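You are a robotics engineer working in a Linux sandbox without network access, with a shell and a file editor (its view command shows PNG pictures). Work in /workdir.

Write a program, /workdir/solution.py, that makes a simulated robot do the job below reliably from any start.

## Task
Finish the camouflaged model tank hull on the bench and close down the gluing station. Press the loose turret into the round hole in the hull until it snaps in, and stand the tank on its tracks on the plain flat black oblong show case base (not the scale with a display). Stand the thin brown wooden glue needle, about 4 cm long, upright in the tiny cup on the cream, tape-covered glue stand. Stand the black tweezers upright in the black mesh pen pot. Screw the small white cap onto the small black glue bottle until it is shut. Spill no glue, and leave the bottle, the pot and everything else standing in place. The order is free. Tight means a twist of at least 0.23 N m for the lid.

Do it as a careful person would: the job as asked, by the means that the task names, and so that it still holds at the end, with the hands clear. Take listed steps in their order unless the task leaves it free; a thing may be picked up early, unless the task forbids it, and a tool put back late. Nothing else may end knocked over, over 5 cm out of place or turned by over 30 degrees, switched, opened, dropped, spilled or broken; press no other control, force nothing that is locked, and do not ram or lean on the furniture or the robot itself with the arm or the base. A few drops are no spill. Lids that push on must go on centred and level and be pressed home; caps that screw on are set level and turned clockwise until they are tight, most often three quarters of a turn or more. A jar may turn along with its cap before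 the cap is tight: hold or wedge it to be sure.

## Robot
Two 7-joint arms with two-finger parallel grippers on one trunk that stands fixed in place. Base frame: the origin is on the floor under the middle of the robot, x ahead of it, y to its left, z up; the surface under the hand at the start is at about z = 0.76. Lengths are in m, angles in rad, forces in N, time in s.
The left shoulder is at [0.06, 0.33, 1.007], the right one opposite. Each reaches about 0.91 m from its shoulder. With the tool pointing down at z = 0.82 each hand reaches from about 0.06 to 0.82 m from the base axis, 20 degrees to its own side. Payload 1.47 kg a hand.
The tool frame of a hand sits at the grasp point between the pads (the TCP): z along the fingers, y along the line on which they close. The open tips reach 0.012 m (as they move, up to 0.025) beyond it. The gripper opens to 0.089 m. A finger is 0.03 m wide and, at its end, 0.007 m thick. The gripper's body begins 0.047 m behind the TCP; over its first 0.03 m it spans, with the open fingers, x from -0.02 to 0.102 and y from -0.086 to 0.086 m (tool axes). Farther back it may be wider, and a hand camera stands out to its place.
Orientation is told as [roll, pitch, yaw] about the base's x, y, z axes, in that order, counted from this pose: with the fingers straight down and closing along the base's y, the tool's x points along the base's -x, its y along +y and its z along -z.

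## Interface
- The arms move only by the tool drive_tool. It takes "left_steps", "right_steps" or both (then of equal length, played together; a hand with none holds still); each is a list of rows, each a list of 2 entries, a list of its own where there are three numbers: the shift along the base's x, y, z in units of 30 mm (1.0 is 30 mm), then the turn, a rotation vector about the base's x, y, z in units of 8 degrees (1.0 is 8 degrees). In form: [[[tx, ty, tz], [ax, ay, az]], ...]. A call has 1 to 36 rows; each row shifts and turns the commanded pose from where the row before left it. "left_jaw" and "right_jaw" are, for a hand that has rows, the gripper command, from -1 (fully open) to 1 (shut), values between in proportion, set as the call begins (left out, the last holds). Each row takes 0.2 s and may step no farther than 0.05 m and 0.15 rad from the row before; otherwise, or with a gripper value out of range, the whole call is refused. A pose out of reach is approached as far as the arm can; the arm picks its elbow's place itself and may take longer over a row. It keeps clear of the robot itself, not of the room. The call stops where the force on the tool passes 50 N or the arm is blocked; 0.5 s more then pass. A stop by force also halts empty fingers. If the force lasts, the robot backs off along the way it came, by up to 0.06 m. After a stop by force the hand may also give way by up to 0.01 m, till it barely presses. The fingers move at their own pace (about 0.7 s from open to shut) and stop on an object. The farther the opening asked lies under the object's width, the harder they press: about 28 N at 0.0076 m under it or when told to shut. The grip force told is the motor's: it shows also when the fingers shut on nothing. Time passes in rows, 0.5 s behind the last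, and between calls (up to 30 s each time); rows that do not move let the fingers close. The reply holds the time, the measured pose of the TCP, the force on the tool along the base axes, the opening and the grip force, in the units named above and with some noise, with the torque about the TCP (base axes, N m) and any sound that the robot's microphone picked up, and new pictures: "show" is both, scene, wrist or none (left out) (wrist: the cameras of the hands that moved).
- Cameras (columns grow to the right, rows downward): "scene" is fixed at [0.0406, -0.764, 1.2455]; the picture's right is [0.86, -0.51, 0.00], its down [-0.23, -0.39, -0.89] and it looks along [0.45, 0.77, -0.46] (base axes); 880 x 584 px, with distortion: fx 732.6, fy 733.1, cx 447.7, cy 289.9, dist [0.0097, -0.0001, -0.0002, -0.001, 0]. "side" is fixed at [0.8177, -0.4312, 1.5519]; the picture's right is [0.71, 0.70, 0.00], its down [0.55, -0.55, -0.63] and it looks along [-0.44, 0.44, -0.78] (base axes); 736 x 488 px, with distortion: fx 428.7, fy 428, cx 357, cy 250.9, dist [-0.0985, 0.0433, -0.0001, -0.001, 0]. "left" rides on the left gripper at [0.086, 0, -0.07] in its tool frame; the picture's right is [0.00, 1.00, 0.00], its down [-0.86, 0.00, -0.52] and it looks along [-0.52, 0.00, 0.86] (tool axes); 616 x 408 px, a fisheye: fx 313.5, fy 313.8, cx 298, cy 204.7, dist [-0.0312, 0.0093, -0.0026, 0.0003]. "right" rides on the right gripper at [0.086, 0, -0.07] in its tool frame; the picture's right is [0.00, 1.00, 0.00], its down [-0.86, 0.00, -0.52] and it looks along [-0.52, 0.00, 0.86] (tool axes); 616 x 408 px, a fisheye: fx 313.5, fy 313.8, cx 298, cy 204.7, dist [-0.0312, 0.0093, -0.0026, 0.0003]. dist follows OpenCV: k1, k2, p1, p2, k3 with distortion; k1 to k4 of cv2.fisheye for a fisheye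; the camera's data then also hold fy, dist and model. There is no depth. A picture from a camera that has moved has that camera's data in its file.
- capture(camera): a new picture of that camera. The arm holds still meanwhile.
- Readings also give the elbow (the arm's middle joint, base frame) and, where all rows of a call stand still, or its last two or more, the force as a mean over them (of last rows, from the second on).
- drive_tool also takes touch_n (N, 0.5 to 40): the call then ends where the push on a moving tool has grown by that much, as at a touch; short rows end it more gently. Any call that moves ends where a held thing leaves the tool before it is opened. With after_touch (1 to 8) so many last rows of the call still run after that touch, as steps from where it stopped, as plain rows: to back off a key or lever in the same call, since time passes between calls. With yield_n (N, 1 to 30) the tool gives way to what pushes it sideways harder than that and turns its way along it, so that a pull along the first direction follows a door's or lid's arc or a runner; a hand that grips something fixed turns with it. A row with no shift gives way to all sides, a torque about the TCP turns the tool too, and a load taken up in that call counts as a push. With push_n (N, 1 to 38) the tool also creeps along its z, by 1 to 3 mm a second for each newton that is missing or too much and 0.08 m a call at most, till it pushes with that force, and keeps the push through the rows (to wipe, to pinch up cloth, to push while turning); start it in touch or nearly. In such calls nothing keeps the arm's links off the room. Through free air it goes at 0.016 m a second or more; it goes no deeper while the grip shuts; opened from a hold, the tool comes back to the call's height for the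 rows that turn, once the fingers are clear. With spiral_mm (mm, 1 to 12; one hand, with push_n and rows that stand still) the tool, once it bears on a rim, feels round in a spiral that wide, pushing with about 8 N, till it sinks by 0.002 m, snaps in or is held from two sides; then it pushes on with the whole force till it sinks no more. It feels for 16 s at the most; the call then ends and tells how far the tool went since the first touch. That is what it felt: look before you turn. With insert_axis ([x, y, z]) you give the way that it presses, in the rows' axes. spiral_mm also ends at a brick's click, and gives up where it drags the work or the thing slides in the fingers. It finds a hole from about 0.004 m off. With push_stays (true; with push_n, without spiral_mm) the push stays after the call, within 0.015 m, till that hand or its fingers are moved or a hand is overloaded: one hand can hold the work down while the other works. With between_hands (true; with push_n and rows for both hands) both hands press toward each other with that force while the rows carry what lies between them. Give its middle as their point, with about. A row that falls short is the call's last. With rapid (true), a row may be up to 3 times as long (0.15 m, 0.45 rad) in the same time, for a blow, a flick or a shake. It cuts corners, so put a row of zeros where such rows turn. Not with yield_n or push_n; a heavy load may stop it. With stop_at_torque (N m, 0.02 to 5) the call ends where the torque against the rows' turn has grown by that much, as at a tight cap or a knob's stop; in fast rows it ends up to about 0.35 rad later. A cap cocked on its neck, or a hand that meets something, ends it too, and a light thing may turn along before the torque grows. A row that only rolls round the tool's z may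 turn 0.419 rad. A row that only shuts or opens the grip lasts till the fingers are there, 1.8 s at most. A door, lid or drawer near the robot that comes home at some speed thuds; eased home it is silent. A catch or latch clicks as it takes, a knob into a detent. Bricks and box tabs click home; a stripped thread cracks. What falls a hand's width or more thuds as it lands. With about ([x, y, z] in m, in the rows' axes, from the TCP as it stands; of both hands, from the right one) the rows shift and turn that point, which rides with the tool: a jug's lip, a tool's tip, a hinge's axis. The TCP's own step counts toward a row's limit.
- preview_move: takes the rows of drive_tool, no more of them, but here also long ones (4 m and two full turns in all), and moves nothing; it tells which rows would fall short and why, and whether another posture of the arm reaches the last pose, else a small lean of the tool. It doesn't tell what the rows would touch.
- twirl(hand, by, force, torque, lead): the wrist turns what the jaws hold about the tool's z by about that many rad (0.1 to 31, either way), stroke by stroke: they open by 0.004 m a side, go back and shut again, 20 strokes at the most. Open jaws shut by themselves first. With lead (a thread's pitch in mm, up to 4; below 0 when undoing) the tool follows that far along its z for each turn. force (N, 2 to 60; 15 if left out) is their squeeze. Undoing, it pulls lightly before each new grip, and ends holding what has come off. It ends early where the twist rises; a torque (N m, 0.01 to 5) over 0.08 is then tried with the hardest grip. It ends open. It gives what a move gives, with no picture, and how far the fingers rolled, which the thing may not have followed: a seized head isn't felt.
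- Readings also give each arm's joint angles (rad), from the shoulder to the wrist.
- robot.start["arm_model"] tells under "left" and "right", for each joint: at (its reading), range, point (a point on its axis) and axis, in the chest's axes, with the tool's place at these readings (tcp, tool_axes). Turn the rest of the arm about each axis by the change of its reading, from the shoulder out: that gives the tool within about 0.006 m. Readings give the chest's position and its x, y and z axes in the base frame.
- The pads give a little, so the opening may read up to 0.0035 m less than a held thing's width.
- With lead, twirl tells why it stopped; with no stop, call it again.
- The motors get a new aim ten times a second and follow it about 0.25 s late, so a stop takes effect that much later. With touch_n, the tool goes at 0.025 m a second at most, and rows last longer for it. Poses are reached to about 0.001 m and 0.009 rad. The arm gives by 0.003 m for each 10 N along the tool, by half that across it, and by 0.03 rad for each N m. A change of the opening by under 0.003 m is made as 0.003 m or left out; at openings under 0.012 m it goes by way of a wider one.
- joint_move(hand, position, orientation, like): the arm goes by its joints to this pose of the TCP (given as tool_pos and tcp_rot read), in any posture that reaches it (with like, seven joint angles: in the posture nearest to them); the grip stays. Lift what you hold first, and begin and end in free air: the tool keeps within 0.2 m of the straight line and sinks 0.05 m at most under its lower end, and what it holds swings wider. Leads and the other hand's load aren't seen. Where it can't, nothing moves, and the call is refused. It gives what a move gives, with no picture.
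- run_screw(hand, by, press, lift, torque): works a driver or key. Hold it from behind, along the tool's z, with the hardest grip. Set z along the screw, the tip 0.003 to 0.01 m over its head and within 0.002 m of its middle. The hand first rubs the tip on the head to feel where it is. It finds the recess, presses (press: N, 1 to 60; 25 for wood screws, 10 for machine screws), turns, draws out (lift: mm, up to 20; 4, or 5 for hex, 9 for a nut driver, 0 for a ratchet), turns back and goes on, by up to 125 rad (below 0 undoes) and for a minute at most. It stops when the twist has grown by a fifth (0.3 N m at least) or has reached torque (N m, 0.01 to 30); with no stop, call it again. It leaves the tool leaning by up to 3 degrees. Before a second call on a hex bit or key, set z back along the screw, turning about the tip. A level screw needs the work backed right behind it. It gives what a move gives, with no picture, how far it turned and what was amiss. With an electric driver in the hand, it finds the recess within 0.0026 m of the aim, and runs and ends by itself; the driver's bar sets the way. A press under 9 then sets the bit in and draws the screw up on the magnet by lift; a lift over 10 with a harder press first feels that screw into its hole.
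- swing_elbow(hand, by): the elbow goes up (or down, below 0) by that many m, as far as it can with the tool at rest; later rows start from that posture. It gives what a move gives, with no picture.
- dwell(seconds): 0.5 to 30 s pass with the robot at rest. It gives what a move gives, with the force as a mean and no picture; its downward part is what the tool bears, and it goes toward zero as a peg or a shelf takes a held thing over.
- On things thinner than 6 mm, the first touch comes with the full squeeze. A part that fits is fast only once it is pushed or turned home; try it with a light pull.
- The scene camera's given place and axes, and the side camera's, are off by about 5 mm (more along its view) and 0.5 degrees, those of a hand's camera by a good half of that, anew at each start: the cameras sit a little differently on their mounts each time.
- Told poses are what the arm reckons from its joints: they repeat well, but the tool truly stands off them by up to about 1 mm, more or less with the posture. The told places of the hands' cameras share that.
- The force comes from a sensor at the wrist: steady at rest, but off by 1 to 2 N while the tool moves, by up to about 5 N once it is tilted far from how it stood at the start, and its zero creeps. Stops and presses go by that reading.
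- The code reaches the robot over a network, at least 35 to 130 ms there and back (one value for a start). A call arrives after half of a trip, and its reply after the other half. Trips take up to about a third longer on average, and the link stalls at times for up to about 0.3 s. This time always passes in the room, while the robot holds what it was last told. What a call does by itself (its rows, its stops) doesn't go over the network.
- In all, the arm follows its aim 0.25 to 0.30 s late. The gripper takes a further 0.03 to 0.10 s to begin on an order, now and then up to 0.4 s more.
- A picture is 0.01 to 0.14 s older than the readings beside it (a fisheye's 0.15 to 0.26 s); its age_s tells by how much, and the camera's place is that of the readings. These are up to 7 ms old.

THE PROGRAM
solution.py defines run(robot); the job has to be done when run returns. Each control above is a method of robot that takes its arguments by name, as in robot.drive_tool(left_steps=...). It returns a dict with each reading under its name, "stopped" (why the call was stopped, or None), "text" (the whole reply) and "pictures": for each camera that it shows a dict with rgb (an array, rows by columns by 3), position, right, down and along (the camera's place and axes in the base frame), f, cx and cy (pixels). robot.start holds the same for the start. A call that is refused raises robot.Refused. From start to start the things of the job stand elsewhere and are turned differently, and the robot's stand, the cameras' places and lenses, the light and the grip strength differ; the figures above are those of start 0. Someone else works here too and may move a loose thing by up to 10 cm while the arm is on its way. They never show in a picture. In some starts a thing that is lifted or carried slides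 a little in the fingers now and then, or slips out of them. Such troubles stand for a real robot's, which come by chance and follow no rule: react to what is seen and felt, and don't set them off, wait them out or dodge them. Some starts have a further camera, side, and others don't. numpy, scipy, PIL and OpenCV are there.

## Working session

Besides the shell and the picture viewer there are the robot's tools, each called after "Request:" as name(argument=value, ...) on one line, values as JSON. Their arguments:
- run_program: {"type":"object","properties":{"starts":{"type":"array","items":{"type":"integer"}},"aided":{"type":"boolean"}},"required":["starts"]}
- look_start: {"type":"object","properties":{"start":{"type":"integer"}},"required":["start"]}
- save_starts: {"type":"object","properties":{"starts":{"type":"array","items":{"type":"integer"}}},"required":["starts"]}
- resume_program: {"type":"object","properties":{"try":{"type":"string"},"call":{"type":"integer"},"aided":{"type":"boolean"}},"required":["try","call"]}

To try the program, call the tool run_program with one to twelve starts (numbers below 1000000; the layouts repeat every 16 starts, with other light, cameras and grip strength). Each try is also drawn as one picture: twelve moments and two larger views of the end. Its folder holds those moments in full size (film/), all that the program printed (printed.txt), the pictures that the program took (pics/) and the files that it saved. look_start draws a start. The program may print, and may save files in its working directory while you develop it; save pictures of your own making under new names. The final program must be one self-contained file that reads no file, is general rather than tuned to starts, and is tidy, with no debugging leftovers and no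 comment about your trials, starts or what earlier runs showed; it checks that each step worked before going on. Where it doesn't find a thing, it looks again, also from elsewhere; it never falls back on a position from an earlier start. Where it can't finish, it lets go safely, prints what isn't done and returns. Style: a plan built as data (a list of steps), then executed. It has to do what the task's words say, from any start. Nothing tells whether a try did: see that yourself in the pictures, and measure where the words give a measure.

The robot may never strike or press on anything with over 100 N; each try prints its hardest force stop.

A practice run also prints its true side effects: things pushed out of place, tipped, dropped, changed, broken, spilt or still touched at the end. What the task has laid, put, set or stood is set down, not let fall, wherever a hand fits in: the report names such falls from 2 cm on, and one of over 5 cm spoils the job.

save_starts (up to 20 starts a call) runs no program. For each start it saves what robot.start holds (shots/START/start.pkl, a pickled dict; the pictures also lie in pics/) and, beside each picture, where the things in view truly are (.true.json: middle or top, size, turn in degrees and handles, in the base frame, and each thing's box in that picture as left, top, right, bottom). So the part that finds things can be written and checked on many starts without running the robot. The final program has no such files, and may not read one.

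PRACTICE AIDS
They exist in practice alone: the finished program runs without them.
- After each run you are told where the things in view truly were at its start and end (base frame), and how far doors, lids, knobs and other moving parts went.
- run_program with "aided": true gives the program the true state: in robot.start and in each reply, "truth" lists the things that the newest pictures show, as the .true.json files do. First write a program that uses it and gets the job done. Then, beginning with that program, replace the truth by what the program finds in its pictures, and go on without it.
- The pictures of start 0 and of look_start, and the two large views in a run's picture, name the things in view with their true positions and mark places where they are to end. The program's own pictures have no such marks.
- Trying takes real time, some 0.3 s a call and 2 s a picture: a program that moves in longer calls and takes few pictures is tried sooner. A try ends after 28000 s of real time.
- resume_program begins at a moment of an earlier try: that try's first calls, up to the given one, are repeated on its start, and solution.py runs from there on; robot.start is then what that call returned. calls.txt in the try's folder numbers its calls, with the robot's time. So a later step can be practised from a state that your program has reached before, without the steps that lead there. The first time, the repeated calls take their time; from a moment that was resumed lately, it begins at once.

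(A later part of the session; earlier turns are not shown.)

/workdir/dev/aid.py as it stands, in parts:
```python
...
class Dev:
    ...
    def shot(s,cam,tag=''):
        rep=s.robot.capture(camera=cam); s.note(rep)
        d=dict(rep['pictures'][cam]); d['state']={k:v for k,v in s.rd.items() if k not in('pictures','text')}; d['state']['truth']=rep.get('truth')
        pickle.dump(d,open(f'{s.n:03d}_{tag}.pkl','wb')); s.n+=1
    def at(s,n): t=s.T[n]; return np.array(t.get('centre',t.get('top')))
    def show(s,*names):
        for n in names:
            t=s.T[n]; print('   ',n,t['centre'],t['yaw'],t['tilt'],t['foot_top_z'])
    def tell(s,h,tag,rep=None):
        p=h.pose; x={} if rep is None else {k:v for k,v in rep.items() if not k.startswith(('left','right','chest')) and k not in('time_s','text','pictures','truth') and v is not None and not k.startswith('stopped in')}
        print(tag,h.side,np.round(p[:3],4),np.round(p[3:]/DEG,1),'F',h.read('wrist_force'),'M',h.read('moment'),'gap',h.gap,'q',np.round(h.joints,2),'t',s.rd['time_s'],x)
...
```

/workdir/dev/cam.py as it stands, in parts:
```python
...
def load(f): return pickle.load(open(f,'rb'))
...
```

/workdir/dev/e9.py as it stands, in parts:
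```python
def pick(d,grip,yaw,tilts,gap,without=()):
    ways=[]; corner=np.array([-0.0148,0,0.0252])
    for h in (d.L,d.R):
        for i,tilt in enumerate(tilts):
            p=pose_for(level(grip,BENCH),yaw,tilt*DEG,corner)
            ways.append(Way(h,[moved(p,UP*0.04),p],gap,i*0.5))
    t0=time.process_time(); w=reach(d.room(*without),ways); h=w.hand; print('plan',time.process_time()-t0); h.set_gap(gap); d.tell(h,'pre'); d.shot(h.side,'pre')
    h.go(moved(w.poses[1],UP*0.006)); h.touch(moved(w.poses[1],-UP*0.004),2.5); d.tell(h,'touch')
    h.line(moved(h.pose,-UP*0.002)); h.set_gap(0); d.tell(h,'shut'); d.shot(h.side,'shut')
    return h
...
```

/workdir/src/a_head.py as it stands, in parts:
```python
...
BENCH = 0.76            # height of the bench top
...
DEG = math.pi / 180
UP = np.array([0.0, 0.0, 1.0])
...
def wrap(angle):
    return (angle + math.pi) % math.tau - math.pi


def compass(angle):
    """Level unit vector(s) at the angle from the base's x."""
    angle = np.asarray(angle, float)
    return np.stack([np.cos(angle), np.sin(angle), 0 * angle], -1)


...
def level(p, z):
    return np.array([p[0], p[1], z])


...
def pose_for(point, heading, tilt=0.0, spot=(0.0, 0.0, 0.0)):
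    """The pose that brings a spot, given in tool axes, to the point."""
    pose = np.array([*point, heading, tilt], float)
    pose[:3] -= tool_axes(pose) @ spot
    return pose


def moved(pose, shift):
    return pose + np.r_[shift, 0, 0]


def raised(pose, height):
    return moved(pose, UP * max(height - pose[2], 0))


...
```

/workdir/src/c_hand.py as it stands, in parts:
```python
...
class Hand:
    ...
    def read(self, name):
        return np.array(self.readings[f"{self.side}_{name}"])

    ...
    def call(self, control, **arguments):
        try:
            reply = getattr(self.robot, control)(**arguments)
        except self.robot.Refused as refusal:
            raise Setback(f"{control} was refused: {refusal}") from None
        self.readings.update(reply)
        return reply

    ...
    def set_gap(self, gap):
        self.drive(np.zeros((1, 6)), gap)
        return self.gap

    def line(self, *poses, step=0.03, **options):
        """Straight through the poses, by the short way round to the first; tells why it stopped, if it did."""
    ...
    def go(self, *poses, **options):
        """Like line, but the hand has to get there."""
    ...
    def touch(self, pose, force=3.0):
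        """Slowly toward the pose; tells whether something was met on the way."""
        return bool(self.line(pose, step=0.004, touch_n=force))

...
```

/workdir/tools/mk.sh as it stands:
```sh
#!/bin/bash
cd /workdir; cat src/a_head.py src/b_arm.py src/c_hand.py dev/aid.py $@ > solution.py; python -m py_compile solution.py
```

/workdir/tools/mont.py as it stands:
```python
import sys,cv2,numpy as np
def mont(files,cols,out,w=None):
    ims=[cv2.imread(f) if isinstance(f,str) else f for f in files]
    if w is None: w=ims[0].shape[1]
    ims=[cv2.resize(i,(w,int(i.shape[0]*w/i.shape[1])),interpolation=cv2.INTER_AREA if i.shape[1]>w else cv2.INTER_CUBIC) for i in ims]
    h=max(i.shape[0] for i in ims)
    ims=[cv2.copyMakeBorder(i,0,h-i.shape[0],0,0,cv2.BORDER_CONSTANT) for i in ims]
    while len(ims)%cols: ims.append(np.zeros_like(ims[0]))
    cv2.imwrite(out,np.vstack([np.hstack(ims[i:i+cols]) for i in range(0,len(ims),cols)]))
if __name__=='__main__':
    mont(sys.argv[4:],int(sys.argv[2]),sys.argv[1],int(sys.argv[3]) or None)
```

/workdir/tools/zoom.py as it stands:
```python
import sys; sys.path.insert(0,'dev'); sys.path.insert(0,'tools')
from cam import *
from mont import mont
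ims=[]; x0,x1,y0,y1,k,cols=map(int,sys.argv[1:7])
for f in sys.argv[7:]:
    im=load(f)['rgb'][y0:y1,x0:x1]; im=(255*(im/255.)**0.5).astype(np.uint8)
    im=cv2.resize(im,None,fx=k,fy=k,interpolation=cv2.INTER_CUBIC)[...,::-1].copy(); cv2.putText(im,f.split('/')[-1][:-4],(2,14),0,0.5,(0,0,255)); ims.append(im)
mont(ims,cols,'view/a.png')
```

```bash
cd /workdir; sed -e 's/for h in (d.L,d.R):\n        for i/XX/' dev/e9.py > dev/e12.py; python - <<'E'
s=open('/workdir/dev/e12.py').read()
s=s.replace("    for h in (d.L,d.R):\n        for i,tilt","    for h in (d.R,):\n        for i,tilt")
open('/workdir/dev/e12.py','w').write(s)
E
tools/mk.sh dev/e12.py; python tools/fake.py 0 2>&1 | cut -c1-220
```

```text
   drive left 29 [ 3.00e-01  4.20e-01  1.12e+00 -1.00e-03 -2.00e-03] [ 0.19 -0.78 -0.31  2.2  -0.22  1.69 -0.06] leeway 0.54
rest left [0.3    0.42   1.1199] [-0.1 -0.1] F [0 0 0] M [0 0 0] gap 0.0888 q [ 0.19 -0.78 -0.31  2.2  -0.22  1.69 -0.06] t 6.4 {}
   drive right 29 [ 0.3  -0.42  1.12  0.    0.  ] [ 0.06 -0.76 -0.24  2.21 -0.17  1.68 -0.13] leeway 0.51
rest right [ 0.3  -0.42  1.12] [-0.  0.] F [0 0 0] M [0 0 0] gap 0.0888 q [ 0.06 -0.76 -0.24  2.21 -0.17  1.68 -0.13] t 12.8 {}
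   jmove right [ 0.393 -0.304  1.108] [ 0.12 -0.49  0.27  2.18 -0.44  1.52  0.58]
   jmove right [ 0.408 -0.094  1.056] [ 0.18 -0.23  0.78  2.15 -0.72  1.36  1.29]
   jmove right [0.251 0.125 1.   ] [ 0.24  0.04  1.28  2.12 -1.    1.21  2.01]
   drive right 6 [ 0.251  0.125  0.828 -0.     0.873] [ 0.58  0.58  1.01  2.18 -1.48  1.36  2.47] leeway 0.59
plan 0.11879584300000001
pre right [0.2512 0.125  0.8275] [ 0. 50.] F [0 0 0] M [0 0 0] gap 0.014 q [ 0.58  0.58  1.01  2.18 -1.48  1.36  2.47] t 22.200000000000003 {}
touch right [0.2512 0.125  0.7835] [ 0. 50.] F [0 0 0] M [0 0 0] gap 0.014 q [ 0.65  0.69  0.93  2.16 -1.57  1.38  2.55] t 24.400000000000002 {}
shut right [0.2512 0.125  0.7815] [ 0. 50.] F [0 0 0] M [0 0 0] gap 0.0 q [ 0.65  0.69  0.92  2.16 -1.58  1.38  2.55] t 26.000000000000004 {}
    glue needle [0.273, 0.125, 0.762] -90.0 90 [0.76, 0.763]
    glue needle [0.273, 0.125, 0.762] -90.0 90 [0.76, 0.763]
   drive right 16 [ 0.351 -0.041  0.849 -0.    -0.698] [-0.47  1.    1.31  1.88 -0.41  1.48  1.08] leeway 0.63
plan 0.8311431710000001
above right [ 0.3508 -0.041   0.8493] [ -0. -40.] F [0 0 0] M [0 0 0] gap 0.0 q [-0.47  1.    1.31  1.88 -0.41  1.48  1.08] t 30.800000000000004 {}
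    glue needle [0.273, 0.125, 0.762] -90.0 90 [0.76, 0.763]
    glue needle [0.273, 0.125, 0.762] -90.0 90 [0.76, 0.763]
in right [ 0.3508 -0.041   0.8203] [ -0. -40.] F [0 0 0] M [0 0 0] gap 0.0 q [-0.45  1.04  1.26  1.89 -0.45  1.43  1.07] t 33.00000000000001 {}
    glue needle [0.273, 0.125, 0.762] -90.0 90 [0.76, 0.763]
    glue needle [0.273, 0.125, 0.762] -90.0 90 [0.76, 0.763]
    glue needle [0.273, 0.125, 0.762] -90.0 90 [0.76, 0.763]
   drive right 5 [ 0.377 -0.041  1.    -0.    -0.698] [-0.44  0.87  1.46  1.58 -0.25  1.82  1.11] leeway 1.07
   jmove right [ 0.402 -0.169  0.965] [-0.42  0.34  0.98  1.79 -0.16  1.76  0.61]
   jmove right [ 0.388 -0.319  1.037] [-0.4  -0.19  0.49  2.   -0.08  1.71  0.12]
   jmove right [ 0.3  -0.42  1.12] [-0.38 -0.72  0.01  2.21  0.01  1.65 -0.37]
   jmove right [ 0.286 -0.295  1.05 ] [ 0.07 -0.76  0.29  2.42 -0.15  1.61  0.84]
   jmove right [ 0.236 -0.23   1.   ] [ 0.52 -0.79  0.57  2.64 -0.31  1.57  2.06]
   drive right 6 [ 0.236 -0.23   0.828 -1.134  0.785] [ 0.36 -0.37  0.82  2.87 -0.38  1.07  2.49] leeway 0.29
plan 0.18433162700000016
pre right [ 0.2364 -0.2297  0.8283] [-65.  45.] F [0 0 0] M [0 0 0] gap 0.020000000000000004 q [ 0.36 -0.37  0.82  2.87 -0.38  1.07  2.49] t 50.599999999999994 {}
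touch right [ 0.2364 -0.2297  0.7843] [-65.  45.] F [0 0 0] M [0 0 0] gap 0.020000000000000004 q [ 0.2  -0.11  0.92  2.86 -0.62  0.99  2.75] t 52.8 {}
shut right [ 0.2364 -0.2297  0.7823] [-65.  45.] F [0 0 0] M [0 0 0] gap 0.0 q [ 0.2  -0.1   0.92  2.86 -0.63  0.98  2.76] t 54.39999999999999 {}
    black tweezers [0.264, -0.289, 0.764] -65.0 0 [0.76, 0.769]
    black tweezers [0.264, -0.289, 0.764] -65.0 0 [0.76, 0.769]
   drive right 6 [ 0.237 -0.229  1.    -1.134  0.784] [ 0.48 -0.81  0.6   2.64 -0.29  1.56  2.03] leeway 0.3
   jmove right [ 0.312 -0.125  0.965] [ 0.35 -0.58  0.44  2.56 -0.02  1.07  2.22]
   jmove right [ 0.454 -0.105  0.988] [ 0.23 -0.35  0.27  2.48  0.25  0.58  2.41]
   jmove right [ 0.603 -0.242  1.013] [ 0.1  -0.13  0.11  2.4   0.52  0.09  2.59]
plan 0.57109539
above right [ 0.6029 -0.2417  1.0134] [-165.  -45.] F [0 0 0] M [0 0 0] gap 0.0 q [ 0.1  -0.13  0.11  2.4   0.52  0.09  2.59] t 63.999999999999986 {}
    black tweezers [0.264, -0.289, 0.764] -65.0 0 [0.76, 0.769]
   drive right 5 [ 0.603 -0.242  0.914 -2.88  -0.786] [ 0.28  0.14  0.03  2.21  1.94 -0.04  1.23] leeway 0.57
    black tweezers [0.264, -0.289, 0.764] -65.0 0 [0.76, 0.769]
   drive right 5 [ 0.603 -0.242  0.894 -2.88  -0.786] [ 0.34  0.18 -0.06  2.17  2.18 -0.    0.98] leeway 0.87
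False
in right [ 0.6028 -0.2417  0.8944] [-165.  -45.] F [0 0 0] M [0 0 0] gap 0.0 q [ 0.34  0.18 -0.06  2.17  2.18 -0.    0.98] t 67.19999999999997 {}
    black tweezers [0.264, -0.289, 0.764] -65.0 0 [0.76, 0.769]
    black tweezers [0.264, -0.289, 0.764] -65.0 0 [0.76, 0.769]
    black tweezers [0.264, -0.289, 0.764] -65.0 0 [0.76, 0.769]
    glue needle [0.273, 0.125, 0.762] -90.0 90 [0.76, 0.763]
```

Request:
run_program(starts=[0], aided=true)

```text
start 0: the program crashed; ended at 33 s after 18 calls; force stops 0; side effects: glue needle is still touched; picture: runs/019_start0/film.png
truly, at the start (base frame, m): model tank hull middle [0.368, 0.074, 0.771], turned -106.0 degrees; case top [0.316, 0.19, 0.772], turned -86.0 degrees; glue needle middle [0.273, 0.125, 0.762], turned -90.0 degrees; glue cup top [0.331, -0.041, 0.779], turned -90.0 degrees; black tweezers middle [0.264, -0.289, 0.764], turned -65.0 degrees; pen pot top [0.62, -0.237, 0.764], turned 113.0 degrees; lens glue bottle middle [0.664, -0.089, 0.796], turned 116.0 degrees; curing box power switch middle [0.495, -0.365, 0.866], turned to 8.0 degrees (shut 8.0, open -8.0); show case middle [0.316, 0.19, 0.766], turned -86.0 degrees; lid middle [0.48, -0.22, 0.768], turned -90.0 degrees; used foil sheet middle [0.36, -0.212, 0.76], its own corners [[0.309, -0.193, 0.76], [0.323, -0.251, 0.76], [0.41, -0.231, 0.76], [0.397, -0.172, 0.76]], 100% lying open; holographic foil sheet middle [0.345, -0.141, 0.76], its own corners [[0.282, -0.115, 0.76], [0.299, -0.192, 0.765], [0.408, -0.168, 0.76], [0.391, -0.09, 0.76]], 100% lying open; clear backing film middle [0.288, -0.196, 0.76], its own corners [[0.271, -0.174, 0.76], [0.284, -0.223, 0.76], [0.305, -0.217, 0.76], [0.292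, -0.169, 0.76]], 100% lying open; dusting brush middle [0.462, 0.345, 0.765], turned -86.0 degrees; curing box start button middle [0.495, -0.49, 0.867], slid to -0.0 (shut 0.0, open 0.004); grey turret tray middle [0.585, 0.215, 0.768], turned -90.0 degrees
truly, at the end (base frame, m): model tank hull middle [0.368, 0.074, 0.771], turned -106.0 degrees; case top [0.316, 0.19, 0.772], turned -86.0 degrees; glue needle middle [-0.035, 0.024, 0.742], turned 179.0 degrees; glue cup top [0.331, -0.041, 0.779], turned -90.0 degrees; black tweezers middle [0.264, -0.289, 0.764], turned -65.0 degrees; pen pot top [0.62, -0.237, 0.764], turned 113.0 degrees; lens glue bottle middle [0.664, -0.089, 0.796], turned 116.0 degrees; show case middle [0.316, 0.19, 0.766], turned -86.0 degrees; taped glue stand middle [0.327, -0.039, 0.779], turned -97.0 degrees; model stowage box middle [0.405, 0.03, 0.761], turned 20.0 degrees; rolled tape scrap middle [0.362, -0.034, 0.762], turned 7.0 degrees; model road wheel middle [0.376, -0.027, 0.762], turned -69.0 degrees; foil snippet middle [0.416, 0.008, 0.76], its own corners [[0.408, 0.017, 0.76], [0.406, 0.001, 0.76], [0.424, -0.001, 0.76], [0.426, 0.015, 0.76]], 100% lying open; model hatch middle [0.365, -0.057, 0.765], turned -40.0 degrees; model hatch middle [0.377, -0.051, 0.765], turned 40.0 degrees; foil snippet middle [0.415, -0.012, 0.76], its own corners [[0.405, -0.008, 0.76], [0.407, -0.02, 0.76], [0.425, -0.016, 0.76], [0.423, -0.004, 0.76]], 100% lying open
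truly, parts that move: curing box power switch turns from 8 (shut) to -8 (open) degrees: 8 at the start, 8 to 8 on the way, 8 at the end; curing box start button slides from 0 (shut) to 4 (open) mm: -0 at the start, -0 to -0 on the way, -0 at the end; black tweezers leaf turns from 0 (shut) to 2 (open) degrees: -0 at the start, -0 to -0 on the way, -0 at the end; curing box drawer slides from 0 (shut) to 150 (open) mm: 0 at the start, 0 to 0 on the way, 0 at the end
rest left [0.3006 0.4191 1.1214] [0.2 0.3] F [-0.1 -0.2  0.1] M [ 0.02 -0.03  0.  ] gap 0.0888 q [ 0.17 -0.78 -0.3   2.2  -0.21  1.69 -0.07] t 6.5 {}
rest right [ 0.2999 -0.4199  1.1197] [-0.1 -0.3] F [-0.2  0.3  0.1] M [-0.05 -0.03 -0.01] gap 0.0888 q [ 0.06 -0.75 -0.24  2.2  -0.17  1.68 -0.13] t 14.1 {}
plan 0.1503792129999999
pre right [0.2513 0.1248 0.8271] [-0.2 49.9] F [ 1.  -0.7 -1.2] M [ 0.07 -0.03  0.07] gap 0.0136 q [ 0.66  0.52  0.9   2.18 -1.44  1.29  2.47] t 25.0 {}
touch right [0.2514 0.125  0.7876] [-0.2 49.9] F [ 1.  -1.3 -0.4] M [ 0.08 -0.06  0.11] gap 0.0136 q [ 0.7   0.63  0.86  2.16 -1.53  1.32  2.54] t 27.6 {}
shut right [0.251  0.1259 0.7873] [-0.1 50.1] F [0.5 0.1 2.4] M [ 0.09 -0.08  0.08] gap 0.0036 q [ 0.7   0.64  0.86  2.16 -1.53  1.32  2.54] t 29.7 {}
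    glue needle [0.272, 0.126, 0.762] -91.0 90 [0.76, 0.764]
    glue needle [0.273, 0.126, 0.812] -91.0 90 [0.81, 0.814]
Traceback (most recent call last):
  File "solution.py", line 542, in run
    t0=time.process_time(); w=reach(d.room(),ways,d.room('cup')); print('plan',time.process_time()-t0); d.tell(h,'above'); d.shot(h.side,'nabove'); d.show('glue needle')
                              ~~~~~^^^^^^^^^^^^^^^^^^^^^^^^^^^^^
  File "solution.py", line 482, in reach
    way.hand.go(*keys[1:4])
    ~~~~~~~~~~~^^^^^^^^^^^^
  File "solution.py", line 353, in go
    raise Setback(f"the {self.side} hand was {stopped}")
<run_path>.Setback: the right hand was stopped in row 6 (right hand): the held thing left the tool; the commanded pose is now the measured one
```

```bash
cd /workdir; cat runs/019_start0/calls.txt | tail -8; ls runs/019_start0 runs/019_start0/film; for r in 012 013 014 015 016; do echo == $r; cut -c1-200 runs/${r}_start0/printed.txt | head -40; done; python tools/zoom.py 240 360 230 350 4 3 runs/019_start0/*.pkl
```

```text
11 26.2 s drive_tool
12 27.6 s drive_tool
13 28.4 s drive_tool
14 29.7 s drive_tool
15 29.8 s capture
16 30.8 s drive_tool
17 30.9 s capture
18 33.3 s drive_tool
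runs/019_start0:
000_pre.pkl
001_shut.pkl
002_nlift.pkl
calls.txt
film
film.png
pics
printed.txt
solution.py

runs/019_start0/film:
00_0s.png
01_7s.png
02_7s.png
03_13s.png
04_13s.png
05_18s.png
06_18s.png
07_25s.png
08_25s.png
09_31s.png
10_31s.png
11_33s.png
== 012
rest left [0.3009 0.4197 1.1213] [-0.   0.1] F [0.1 0.  0. ] M [0.   0.   0.01] gap 0.0888 q [ 0.18 -0.78 -0.3   2.2  -0.21  1.69 -0.07] t 6.6 {}
rest right [ 0.3006 -0.4209  1.1206] [-0.1  0.2] F [-0.1  0.5  0.1] M [-0.07  0.    0.  ] gap 0.0888 q [ 0.06 -0.76 -0.24  2.21 -0.17  1.67 -0.13] t 13.2 {}
plan 0.21764482899999993
pre right [0.2574 0.1253 0.8279] [-0.1 40. ] F [ 0.6 -0.7 -0.9] M [ 0.08 -0.01  0.06] gap 0.0136 q [ 1.86  0.32 -0.5   2.23 -0.9   0.71  2.12] t 23.8 {}
[0.2569167  0.125      0.82790871 0.         0.6981317 ]
near right [0.2572 0.1249 0.7957] [-0.2 40. ] F [ 0.6 -0.4 -1. ] M [ 0.05 -0.02  0.04] gap 0.0136 q [ 1.85  0.4  -0.49  2.22 -0.92  0.64  2.18] t 25.0 {}
True
touch right [0.2569 0.1248 0.7887] [-0.1 40. ] F [ 0.5 -0.4 -0.7] M [ 0.05 -0.01  0.05] gap 0.0136 q [ 1.84  0.42 -0.49  2.22 -0.93  0.63  2.19] t 26.4 {}
[0.2569167  0.125      0.78790871 0.         0.6981317 ]
up right [0.2571 0.1246 0.7887] [-0.1 40. ] F [ 0.5 -0.5 -0.5] M [0.06 0.01 0.05] gap 0.0136 q [ 1.84  0.42 -0.49  2.22 -0.93  0.63  2.19] t 27.2 {}
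shut right [0.2569 0.126  0.7915] [-0.1 40. ] F [ 0.6 -0.3  0.3] M [ 0.07 -0.05  0.05] gap 0.0 q [ 1.84  0.42 -0.49  2.22 -0.92  0.64  2.19] t 29.0 {}
    glue needle [0.273, 0.129, 0.762] 90.0 90 [0.759, 0.764]
    glue needle [0.273, 0.129, 0.762] 90.0 90 [0.759, 0.764]
Traceback (most recent call last):
  File "solution.py", line 542, in run
    t0=time.process_time(); w=reach(d.room(),ways,d.room('cup')); print('plan',time.process_time()-t0); d.tell(h,'above'); print(w.poses[0]); d.shot(h.side,'nabove'); d.show('glue needle')
                              ~~~~~^^^^^^^^^^^^^^^^^^^^^^^^^^^^^
  File "solution.py", line 479, in reach
    raise Setback("no arm can get there")
<run_path>.Setback: no arm can get there
== 013
    glue needle [0.273, 0.125, 0.762] -90.0 90 [0.76, 0.763]
--- 40 0.001 touch 0.7891 right [0.2563 0.1249 0.789 ] [-0.1 40. ] F [ 0.6 -0.5 -0.6] M [0.05 0.01 0.04] gap 0.0136 q [ 1.84  0.42 -0.49  2.22 -0.93  0.63  2.2 ] t 28.8 {}
press right [0.2565 0.125  0.789 ] [-0.1 39.9] F [-0.7 -0.3  1.7] M [0.06 0.02 0.05] gap 0.0136 q [ 1.84  0.42 -0.49  2.22 -0.93  0.63  2.2 ] t 29.7 {}
shut right [0.2572 0.1241 0.7885] [-0.2 39.9] F [ 0.7 -0.5  1.8] M [ 0.07 -0.05  0.06] gap 0.0036 q [ 1.84  0.42 -0.49  2.22 -0.93  0.63  2.2 ] t 30.9 {}
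    glue needle [0.273, 0.124, 0.762] -90.0 90 [0.76, 0.764]
lift right [0.2558 0.1253 0.8072] [-0.1 39.9] F [ 0.4 -0.4 -0.7] M [ 0.04 -0.03  0.03] gap 0.0036 q [ 1.84  0.37 -0.48  2.22 -0.92  0.67  2.16] t 31.8 {}
    glue needle [0.271, 0.125, 0.78] -90.0 90 [0.778, 0.782]
    glue needle [0.271, 0.126, 0.762] -90.0 90 [0.76, 0.763]
--- 40 0.002 touch 0.7891 right [0.2549 0.1267 0.7889] [ 0.4 40. ] F [ 0.5 -0.9 -0.4] M [0.1  0.02 0.08] gap 0.014 q [ 1.82  0.42 -0.47  2.22 -0.94  0.64  2.2 ] t 38.9 {}
press right [0.2549 0.1267 0.7888] [ 0.3 40. ] F [-0.1 -2.   3.6] M [ 0.   -0.05  0.04] gap 0.014 q [ 1.82  0.42 -0.47  2.22 -0.94  0.64  2.2 ] t 39.7 {}
shut right [0.2549 0.127  0.7884] [ 0.3 40.1] F [ 0.4 -1.6  3.7] M [ 0.03 -0.04  0.05] gap 0.0036 q [ 1.83  0.42 -0.47  2.22 -0.94  0.64  2.2 ] t 41.4 {}
    glue needle [0.271, 0.127, 0.762] -91.0 90 [0.76, 0.763]
lift right [0.2554 0.1277 0.8072] [ 0.3 40. ] F [ 0.4 -0.6 -1.1] M [ 0.07 -0.06  0.05] gap 0.0036 q [ 1.82  0.37 -0.46  2.22 -0.93  0.68  2.16] t 43.1 {}
    glue needle [0.272, 0.128, 0.78] -91.0 90 [0.779, 0.782]
    glue needle [0.272, 0.128, 0.762] -90.0 90 [0.76, 0.763]
--- 45 0.0015 touch 0.7887 right [0.2522 0.1276 0.7883] [-0.2 45. ] F [ 0.4 -0.9 -0.9] M [ 0.09 -0.06  0.09] gap 0.014 q [ 1.85  0.45 -0.45  2.2  -1.02  0.71  2.31] t 50.9 {}
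press right [0.2524 0.1275 0.7882] [-0.2 45. ] F [ 0.5 -1.1  1.8] M [ 0.03 -0.04  0.05] gap 0.014 q [ 1.85  0.45 -0.45  2.2  -1.02  0.71  2.31] t 51.8 {}
shut right [0.2524 0.1276 0.7878] [-0.3 45.1] F [ 0.6 -1.3  1.8] M [ 0.07 -0.07  0.09] gap 0.0036 q [ 1.85  0.45 -0.45  2.2  -1.02  0.71  2.31] t 53.0 {}
    glue needle [0.272, 0.128, 0.762] -90.0 90 [0.76, 0.763]
lift right [0.2522 0.1271 0.8054] [-0.2 45.1] F [ 0.7 -0.6 -0.9] M [ 0.06 -0.02  0.06] gap 0.0036 q [ 1.85  0.4  -0.44  2.21 -1.01  0.74  2.28] t 54.0 {}
    glue needle [0.272, 0.128, 0.779] -90.0 90 [0.778, 0.781]
    glue needle [0.272, 0.128, 0.762] -90.0 90 [0.76, 0.763]
--- 25 0.001 touch 0.7892 right [0.2634 0.1277 0.7892] [-0.1 25. ] F [ 0.1 -0.1 -0.3] M [ 0.03 -0.01  0.02] gap 0.014 q [ 1.6   0.37 -0.34  2.22 -0.61  0.53  1.81] t 61.4 {}
press right [0.2634 0.1278 0.7892] [-0. 25.] F [ 0.2 -0.9  1.8] M [0.02 0.   0.02] gap 0.014 q [ 1.6   0.37 -0.34  2.22 -0.61  0.53  1.81] t 62.2 {}
shut right [0.2633 0.1282 0.7887] [ 0. 25.] F [0.5 0.  1.7] M [ 0.02 -0.03  0.01] gap 0.0036 q [ 1.6   0.37 -0.34  2.22 -0.61  0.53  1.81] t 63.7 {}
    glue needle [0.272, 0.128, 0.762] -90.0 90 [0.76, 0.764]
lift right [0.2627 0.1286 0.8087] [ 0. 25.] F [ 0.3 -0.3 -0.8] M [ 0.05 -0.02  0.02] gap 0.0036 q [ 1.6   0.32 -0.34  2.22 -0.6   0.58  1.78] t 65.4 {}
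    glue needle [0.272, 0.129, 0.782] -90.0 90 [0.78, 0.784]
Traceback (most recent call last):
  File "solution.py", line 533, in run
    if h.gap>0.0005 or d.at('glue needle')[2]>0.765: h.go(moved(q,UP*0.002)); h.set_gap(0.0135)
                                                     ~~~~^^^^^^^^^^^^^^^^^^^
  File "solution.py", line 353, in go
    raise Setback(f"the {self.side} hand was {stopped}")
<run_path>.Setback: the right hand was stopped in row 1 (right hand): the held thing left the tool; the commanded pose is now the measured one
== 014
dwell right [0.2628 0.1284 0.8085] [-0. 25.] F [ 0.1 -0.2 -0.7] M [ 0.03 -0.02  0.01] gap 0.0 q [ 1.6   0.32 -0.34  2.22 -0.6   0.58  1.78] t 69.1 {'heard': 'thud'}
    glue needle [0.476, 0.075, 0.762] -157.0 90 [0.76, 0.764]
dwell right [0.2628 0.1284 0.8085] [-0. 25.] F [ 0.  -0.3 -0.7] M [ 0.05 -0.04  0.01] gap 0.0 q [ 1.6   0.32 -0.34  2.22 -0.6   0.58  1.78] t 72.8 {}
    glue needle [0.477, 0.076, 0.762] 23.0 90 [0.759, 0.764]
dwell right [0.2628 0.1284 0.8085] [-0. 25.] F [ 0.3 -0.4 -0.7] M [0.05 0.01 0.02] gap 0.0 q [ 1.6   0.32 -0.34  2.22 -0.6   0.58  1.78] t 76.5 {}
    glue needle [0.477, 0.076, 0.762] 23.0 90 [0.759, 0.764]
dwell right [0.2629 0.1284 0.8085] [-0. 25.] F [ 0.5 -0.3 -0.9] M [0.04 0.01 0.02] gap 0.0 q [ 1.6   0.32 -0.34  2.22 -0.6   0.58  1.78] t 80.2 {}
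    glue needle [0.477, 0.076, 0.762] 23.0 90 [0.759, 0.764]
stopped in row 1 (right hand): the held thing left the tool; the commanded pose is now the measured one
updown right [0.2633 0.1285 0.8234] [ 0. 25.] F [ 0.2 -0.3 -1. ] M [ 0.04 -0.02  0.01] gap 0.0 q [ 1.59  0.28 -0.33  2.21 -0.59  0.62  1.76] t 81.1 {}
    glue needle [0.477, 0.076, 0.762] 23.0 90 [0.759, 0.764]
None
updown right [0.263  0.1285 0.8082] [-0. 25.] F [ 0.3 -0.2 -0.8] M [ 0.04 -0.01  0.02] gap 0.0 q [ 1.58  0.32 -0.32  2.21 -0.6   0.58  1.78] t 82.4 {}
    glue needle [0.477, 0.076, 0.762] 23.0 90 [0.759, 0.764]
None
updown right [0.2625 0.1286 0.8089] [-0. 25.] F [-0.1 -0.3 -0.8] M [ 0.04 -0.06  0.02] gap 0.0 q [ 1.57  0.32 -0.31  2.21 -0.61  0.59  1.79] t 84.0 {}
    glue needle [0.477, 0.076, 0.762] 23.0 90 [0.759, 0.764]
None
updown right [0.263  0.1281 0.8088] [-0.1 25. ] F [ 0.4 -0.6 -0.1] M [0.07 0.05 0.03] gap 0.0 q [ 1.56  0.31 -0.3   2.21 -0.62  0.59  1.79] t 85.5 {}
    glue needle [0.477, 0.076, 0.762] 23.0 90 [0.759, 0.764]
== 015
    glue needle [0.273, 0.125, 0.762] -90.0 90 [0.76, 0.763]
--- 45 0.0015 touch 0.7883 right [0.2536 0.1251 0.7884] [ 0.2 45.2] F [ 0.3 -0.6 -0.6] M [ 0.08 -0.03  0.07] gap 0.0136 q [ 1.9   0.45 -0.5   2.21 -1.01  0.69  2.3 ] t 28.9 {}
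shut right [0.2537 0.1253 0.788 ] [ 0.2 45.3] F [ 0.7 -0.7  1.3] M [ 0.09 -0.08  0.08] gap 0.0036 q [ 1.9   0.46 -0.5   2.21 -1.01  0.69  2.31] t 31.0 {}
    glue needle [0.273, 0.125, 0.776] -91.0 90 [0.775, 0.778]
35.4 0.0036 None    glue needle [0.273, 0.125, 0.776] -90.0 90 [0.774, 0.778]
41.8 0.0036 None    glue needle [0.273, 0.125, 0.776] -90.0 90 [0.774, 0.778]
52.9 0.0036 None    glue needle [0.273, 0.125, 0.776] -90.0 90 [0.774, 0.778]
69.5 0.0036 None    glue needle [0.273, 0.125, 0.776] -90.0 90 [0.774, 0.778]
    glue needle [0.273, 0.125, 0.762] -90.0 90 [0.76, 0.763]
--- 40 0.002 touch 0.7888 right [0.2573 0.1264 0.7887] [-0.  40.3] F [ 0.7 -0.7 -1.1] M [ 0.05 -0.03  0.05] gap 0.014 q [ 1.82  0.42 -0.47  2.22 -0.95  0.64  2.21] t 76.8 {}
shut right [0.2569 0.1253 0.7883] [-0.  40.5] F [ 0.5 -3.   4.1] M [ 0.01 -0.08  0.05] gap 0.0036 q [ 1.83  0.42 -0.47  2.22 -0.95  0.64  2.21] t 78.6 {}
    glue needle [0.273, 0.127, 0.775] -90.0 90 [0.773, 0.777]
83.0 0.0036 None    glue needle [0.273, 0.127, 0.775] -90.0 90 [0.773, 0.777]
89.4 0.0036 None    glue needle [0.273, 0.127, 0.775] -90.0 90 [0.773, 0.777]
100.5 0.0036 None    glue needle [0.273, 0.127, 0.775] -90.0 90 [0.773, 0.777]
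117.2 0.0036 None    glue needle [0.273, 0.127, 0.775] -90.0 90 [0.773, 0.777]
    glue needle [0.273, 0.127, 0.762] -90.0 90 [0.76, 0.763]
--- 50 0.002 touch 0.7875 right [0.2513 0.1286 0.7874] [-0.1 50.1] F [ 0.8 -0.6 -0.6] M [0.06 0.02 0.07] gap 0.014 q [ 1.89  0.49 -0.45  2.18 -1.08  0.78  2.4 ] t 126.5 {}
shut right [0.2517 0.1286 0.787 ] [-0.1 50.3] F [ 0.7 -1.6  3.4] M [ 0.06 -0.01  0.09] gap 0.0036 q [ 1.9   0.49 -0.45  2.18 -1.08  0.78  2.4 ] t 128.6 {}
    glue needle [0.272, 0.128, 0.773] -90.0 90 [0.772, 0.775]
132.2 0.0036 None    glue needle [0.272, 0.128, 0.773] -90.0 90 [0.771, 0.775]
138.5 0.0036 None    glue needle [0.272, 0.128, 0.773] -90.0 90 [0.771, 0.775]
149.8 0.0036 None    glue needle [0.272, 0.128, 0.773] -88.0 90 [0.771, 0.776]
166.5 0.0036 None    glue needle [0.272, 0.128, 0.773] -88.0 90 [0.771, 0.776]
    glue needle [0.273, 0.128, 0.762] -88.0 90 [0.76, 0.763]
--- 0 0.002 touch 0.7852 right [0.2701 0.1285 0.7852] [-0.2  0.1] F [ 0.  -0.1  0.6] M [-0.01  0.    0.01] gap 0.014 q [ 1.26  0.39 -0.12  2.1   0.07  0.65  1.09] t 176.1 {}
shut right [0.2707 0.1296 0.7872] [-0.2  0.1] F [-0.2 -1.1  7.2] M [-0.04  0.09  0.02] gap 0.0 q [ 1.25  0.39 -0.12  2.1   0.08  0.65  1.09] t 178.1 {}
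Traceback (most recent call last):
  File "solution.py", line 532, in run
    h.aim=None; h.go(moved(q,UP*0.015)); d.shot(h.side,f'nlift{tilt}'); d.show('glue needle')
                ~~~~^^^^^^^^^^^^^^^^^^^
  File "solution.py", line 353, in go
    raise Setback(f"the {self.side} hand was {stopped}")
<run_path>.Setback: the right hand was stopped in row 1 (right hand): the held thing left the tool; the commanded pose is now the measured one
== 016
rest left [0.3006 0.4196 1.1212] [-0.1  0.3] F [ 0.  -0.2  0. ] M [ 0.02 -0.01  0.01] gap 0.0888 q [ 0.18 -0.78 -0.3   2.2  -0.21  1.69 -0.07] t 6.7 {}
rest right [ 0.3012 -0.4212  1.1208] [-0.1  0. ] F [-0.3  0.5  0. ] M [-0.07 -0.03 -0.01] gap 0.0888 q [ 0.04 -0.75 -0.23  2.2  -0.16  1.67 -0.14] t 13.2 {}
plan 0.2311004350000001
pre left [0.2514 0.1253 0.8272] [-0.1 50. ] F [ 0.1 -0.4  0.6] M [0.03 0.06 0.06] gap 0.0136 q [ 1.73  0.3   0.06  2.87  1.76 -0.89  0.04] t 26.6 {}
touch left [0.2516 0.1251 0.7879] [-0. 50.] F [-0.1 -0.5  1.3] M [0.02 0.06 0.05] gap 0.0136 q [ 1.74  0.49  0.06  2.86  1.62 -0.87  0.28] t 29.1 {}
shut left [0.2513 0.1252 0.7874] [ 0.  50.2] F [-0.3 -1.   6.4] M [0.01 0.   0.03] gap 0.0036 q [ 1.74  0.49  0.06  2.86  1.62 -0.87  0.28] t 31.2 {}
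    glue needle [0.272, 0.125, 0.762] -90.0 90 [0.76, 0.764]
    glue needle [0.272, 0.125, 0.812] -90.0 90 [0.81, 0.813]
Traceback (most recent call last):
  File "solution.py", line 542, in run
    t0=time.process_time(); w=reach(d.room(),ways,d.room('cup')); print('plan',time.process_time()-t0); d.tell(h,'above'); d.shot(h.side,'nabove'); d.show('glue needle')
                              ~~~~~^^^^^^^^^^^^^^^^^^^^^^^^^^^^^
  File "solution.py", line 484, in reach
    way.hand.swing(room, posture)
    ~~~~~~~~~~~~~~^^^^^^^^^^^^^^^
  File "solution.py", line 448, in swing
    reply = self.call("joint_move", hand=self.side, position=place.tolist(),
  File "solution.py", line 312, in call
    raise Setback(f"{control} was refused: {refusal}") from None
<run_path>.Setback: joint_move was refused: it found no way there; nothing moved
```

View /workdir/runs/019_start0/film.png

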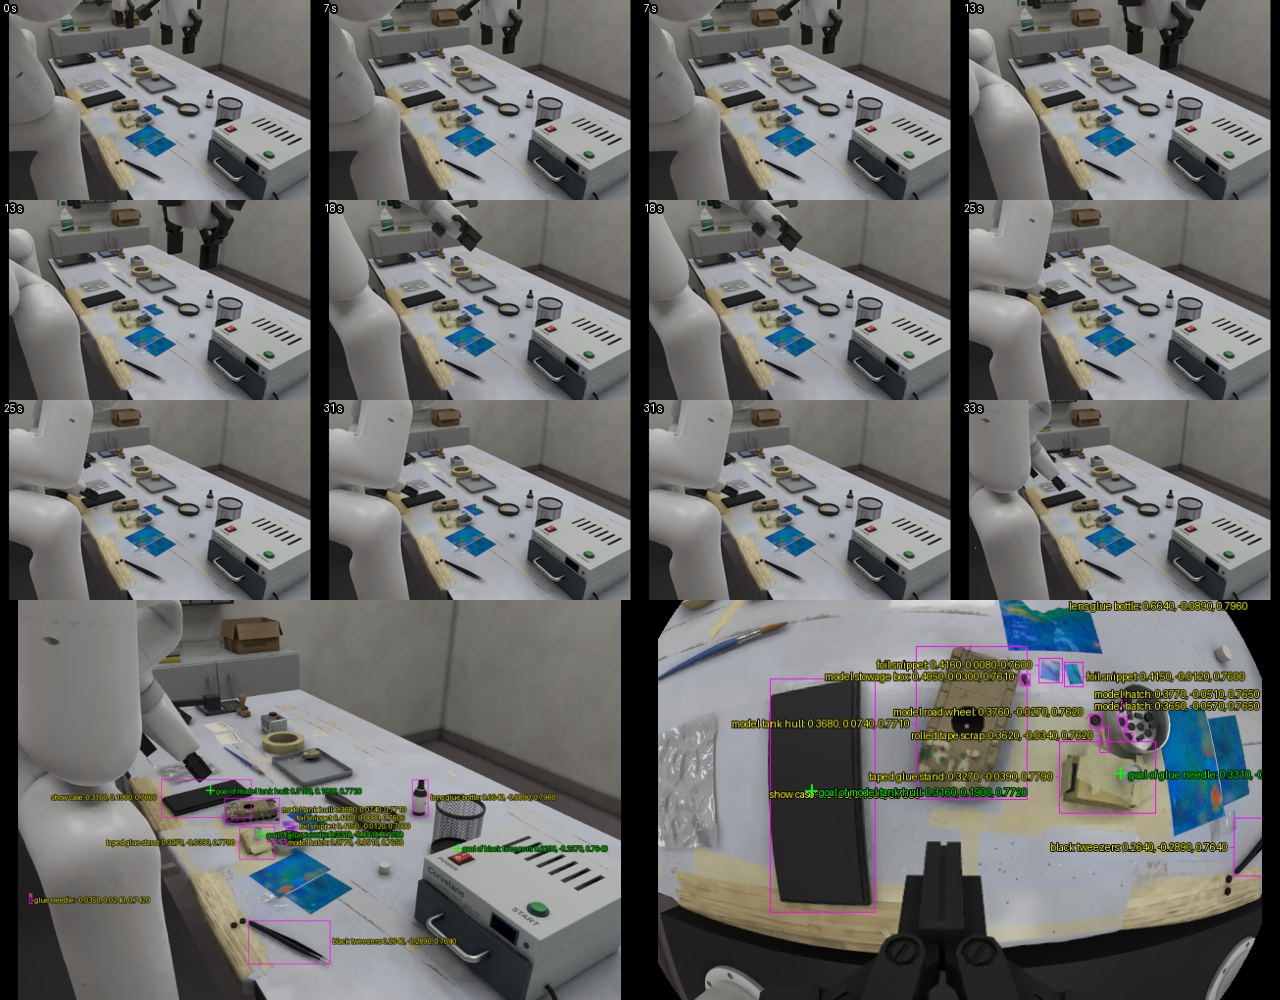

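View /workdir/view/a.png

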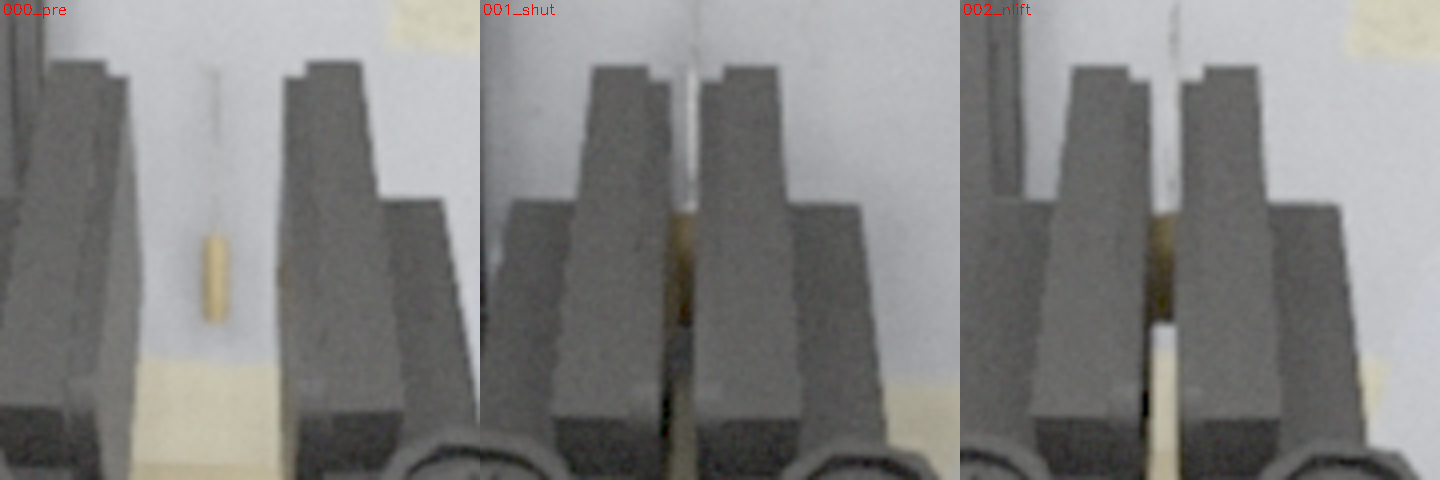

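```bash
cd /workdir; python - <<'E'
import json,glob
for f in glob.glob('shots/0/pics/*.true.json'):
    for t in json.load(open(f))['things']:
        if 'needle' in t['name'] or 'tweez' in t['name'] or 'cup' in t['name']: print(f,t)
E
```

```text
shots/0/pics/000_side.true.json {'name': 'glue needle', 'centre': [0.273, 0.125, 0.762], 'size': [0.004, 0.003, 0.035], 'yaw': -90.0, 'tilt': 90, 'foot_top_z': [0.76, 0.763]}
shots/0/pics/000_side.true.json {'name': 'glue cup', 'top': [0.331, -0.041, 0.779], 'size': [0.01, 0.01], 'yaw': -90.0}
shots/0/pics/000_side.true.json {'name': 'black tweezers', 'centre': [0.264, -0.289, 0.764], 'size': [0.14, 0.004, 0.009], 'yaw': -65.0, 'tilt': 0, 'foot_top_z': [0.76, 0.769], 'box': [206, 279, 240, 330]}
shots/0/pics/000_scene.true.json {'name': 'glue needle', 'centre': [0.273, 0.125, 0.762], 'size': [0.004, 0.003, 0.035], 'yaw': -90.0, 'tilt': 90, 'foot_top_z': [0.76, 0.763], 'box': [249, 312, 273, 319]}
shots/0/pics/000_scene.true.json {'name': 'glue cup', 'top': [0.331, -0.041, 0.779], 'size': [0.01, 0.01], 'yaw': -90.0}
shots/0/pics/000_scene.true.json {'name': 'black tweezers', 'centre': [0.264, -0.289, 0.764], 'size': [0.14, 0.004, 0.009], 'yaw': -65.0, 'tilt': 0, 'foot_top_z': [0.76, 0.769], 'box': [336, 468, 455, 531]}
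shots/0/pics/000_right.true.json {'name': 'glue needle', 'centre': [0.273, 0.125, 0.762], 'size': [0.004, 0.003, 0.035], 'yaw': -90.0, 'tilt': 90, 'foot_top_z': [0.76, 0.763], 'box': [535, 34, 551, 62]}
shots/0/pics/000_right.true.json {'name': 'glue cup', 'top': [0.331, -0.041, 0.779], 'size': [0.01, 0.01], 'yaw': -90.0}
shots/0/pics/000_right.true.json {'name': 'black tweezers', 'centre': [0.264, -0.289, 0.764], 'size': [0.14, 0.004, 0.009], 'yaw': -65.0, 'tilt': 0, 'foot_top_z': [0.76, 0.769], 'box': [206, -24, 311, 27]}
shots/0/pics/000_left.true.json {'name': 'glue needle', 'centre': [0.273, 0.125, 0.762], 'size': [0.004, 0.003, 0.035], 'yaw': -90.0, 'tilt': 90, 'foot_top_z': [0.76, 0.763], 'box': [248, -32, 256, -5]}
shots/0/pics/000_left.true.json {'name': 'glue cup', 'top': [0.331, -0.041, 0.779], 'size': [0.01, 0.01], 'yaw': -90.0}
shots/0/pics/000_left.true.json {'name': 'black tweezers', 'centre': [0.264, -0.289, 0.764], 'size': [0.14, 0.004, 0.009], 'yaw': -65.0, 'tilt': 0, 'foot_top_z': [0.76, 0.769], 'box': [-9, 13, 31, 70]}
```

```bash
cd /workdir; cat > dev/e13.py <<'E'
def trial(d,h,tilt,pre,x,off=0.01125,gap=0.0135,dy=0.0,stress=True):
    d.shot(h.side,'npre'); n=d.at('glue needle'); yaw=(d.T['glue needle']['yaw']+90)*DEG
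    if n[2]<0.755 or abs(wrap(yaw))>0.5: print('lost',n); return False
    grip=level(n,BENCH)-compass(yaw)*off+[0,dy,0]
    t=tilt*DEG; corner=np.array([x,0,0.0252])
    p=pose_for(grip,yaw,t,corner)
    p[2]=BENCH+0.0148*abs(math.sin(t))+0.0252*math.cos(t)
    h.go(raised(h.pose,0.82)); h.go(moved(p,UP*0.03)); h.set_gap(gap); h.go(moved(p,UP*0.006))
    h.touch(moved(p,-UP*0.004),2.5); d.tell(h,f'--- {tilt} {pre} {x} touch {p[2]:.4f}')
    q=moved(h.pose,-UP*pre); h.line(q); d.tell(h,'pressed')
    h.set_gap(0); d.tell(h,'shut')
    if h.gap<0.002: h.set_gap(gap); h.aim=None; h.line(moved(p,UP*0.03)); h.line(moved(p,UP*0.03)); return True
    h.aim=None; up=moved(p,UP*0.04); h.go(up); d.shot(h.side,f'nlift{tilt}'); d.show('glue needle')
    for i in range(4 if stress else 0):
        s=h.line(up+[0.02,0,0.02,0.3,0.5],up+[0,0.02,0,-0.3,-0.4],up); rep=h.call('dwell',seconds=2); d.shot(h.side,f'nhold{tilt}'); print(rep['time_s'],h.gap,s,rep.get('heard'),end=''); d.show('glue needle')
        if h.gap<0.001: return False
    h.go(moved(p,UP*0.001)); h.set_gap(gap); return True
def run(robot):
    d=Dev(robot); h=d.R
    for a in TRIALS:
        if not trial(d,h,*a): return
E
echo "TRIALS=[(0,0.005,0.008),(0,0.008,0.008),(0,0.003,0.008),(45,0.006,-0.0148)]" > dev/p.py; tools/mk.sh dev/e13.py dev/p.py; cat runs/012_start0/calls.txt | head -10
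```

```text
1 6.6 s drive_tool
2 13.2 s drive_tool
3 14.2 s drive_tool
4 15.8 s joint_move
5 17.3 s joint_move
6 19.7 s joint_move
7 22.4 s drive_tool
8 23.8 s drive_tool
9 23.9 s capture
10 25.0 s drive_tool
```

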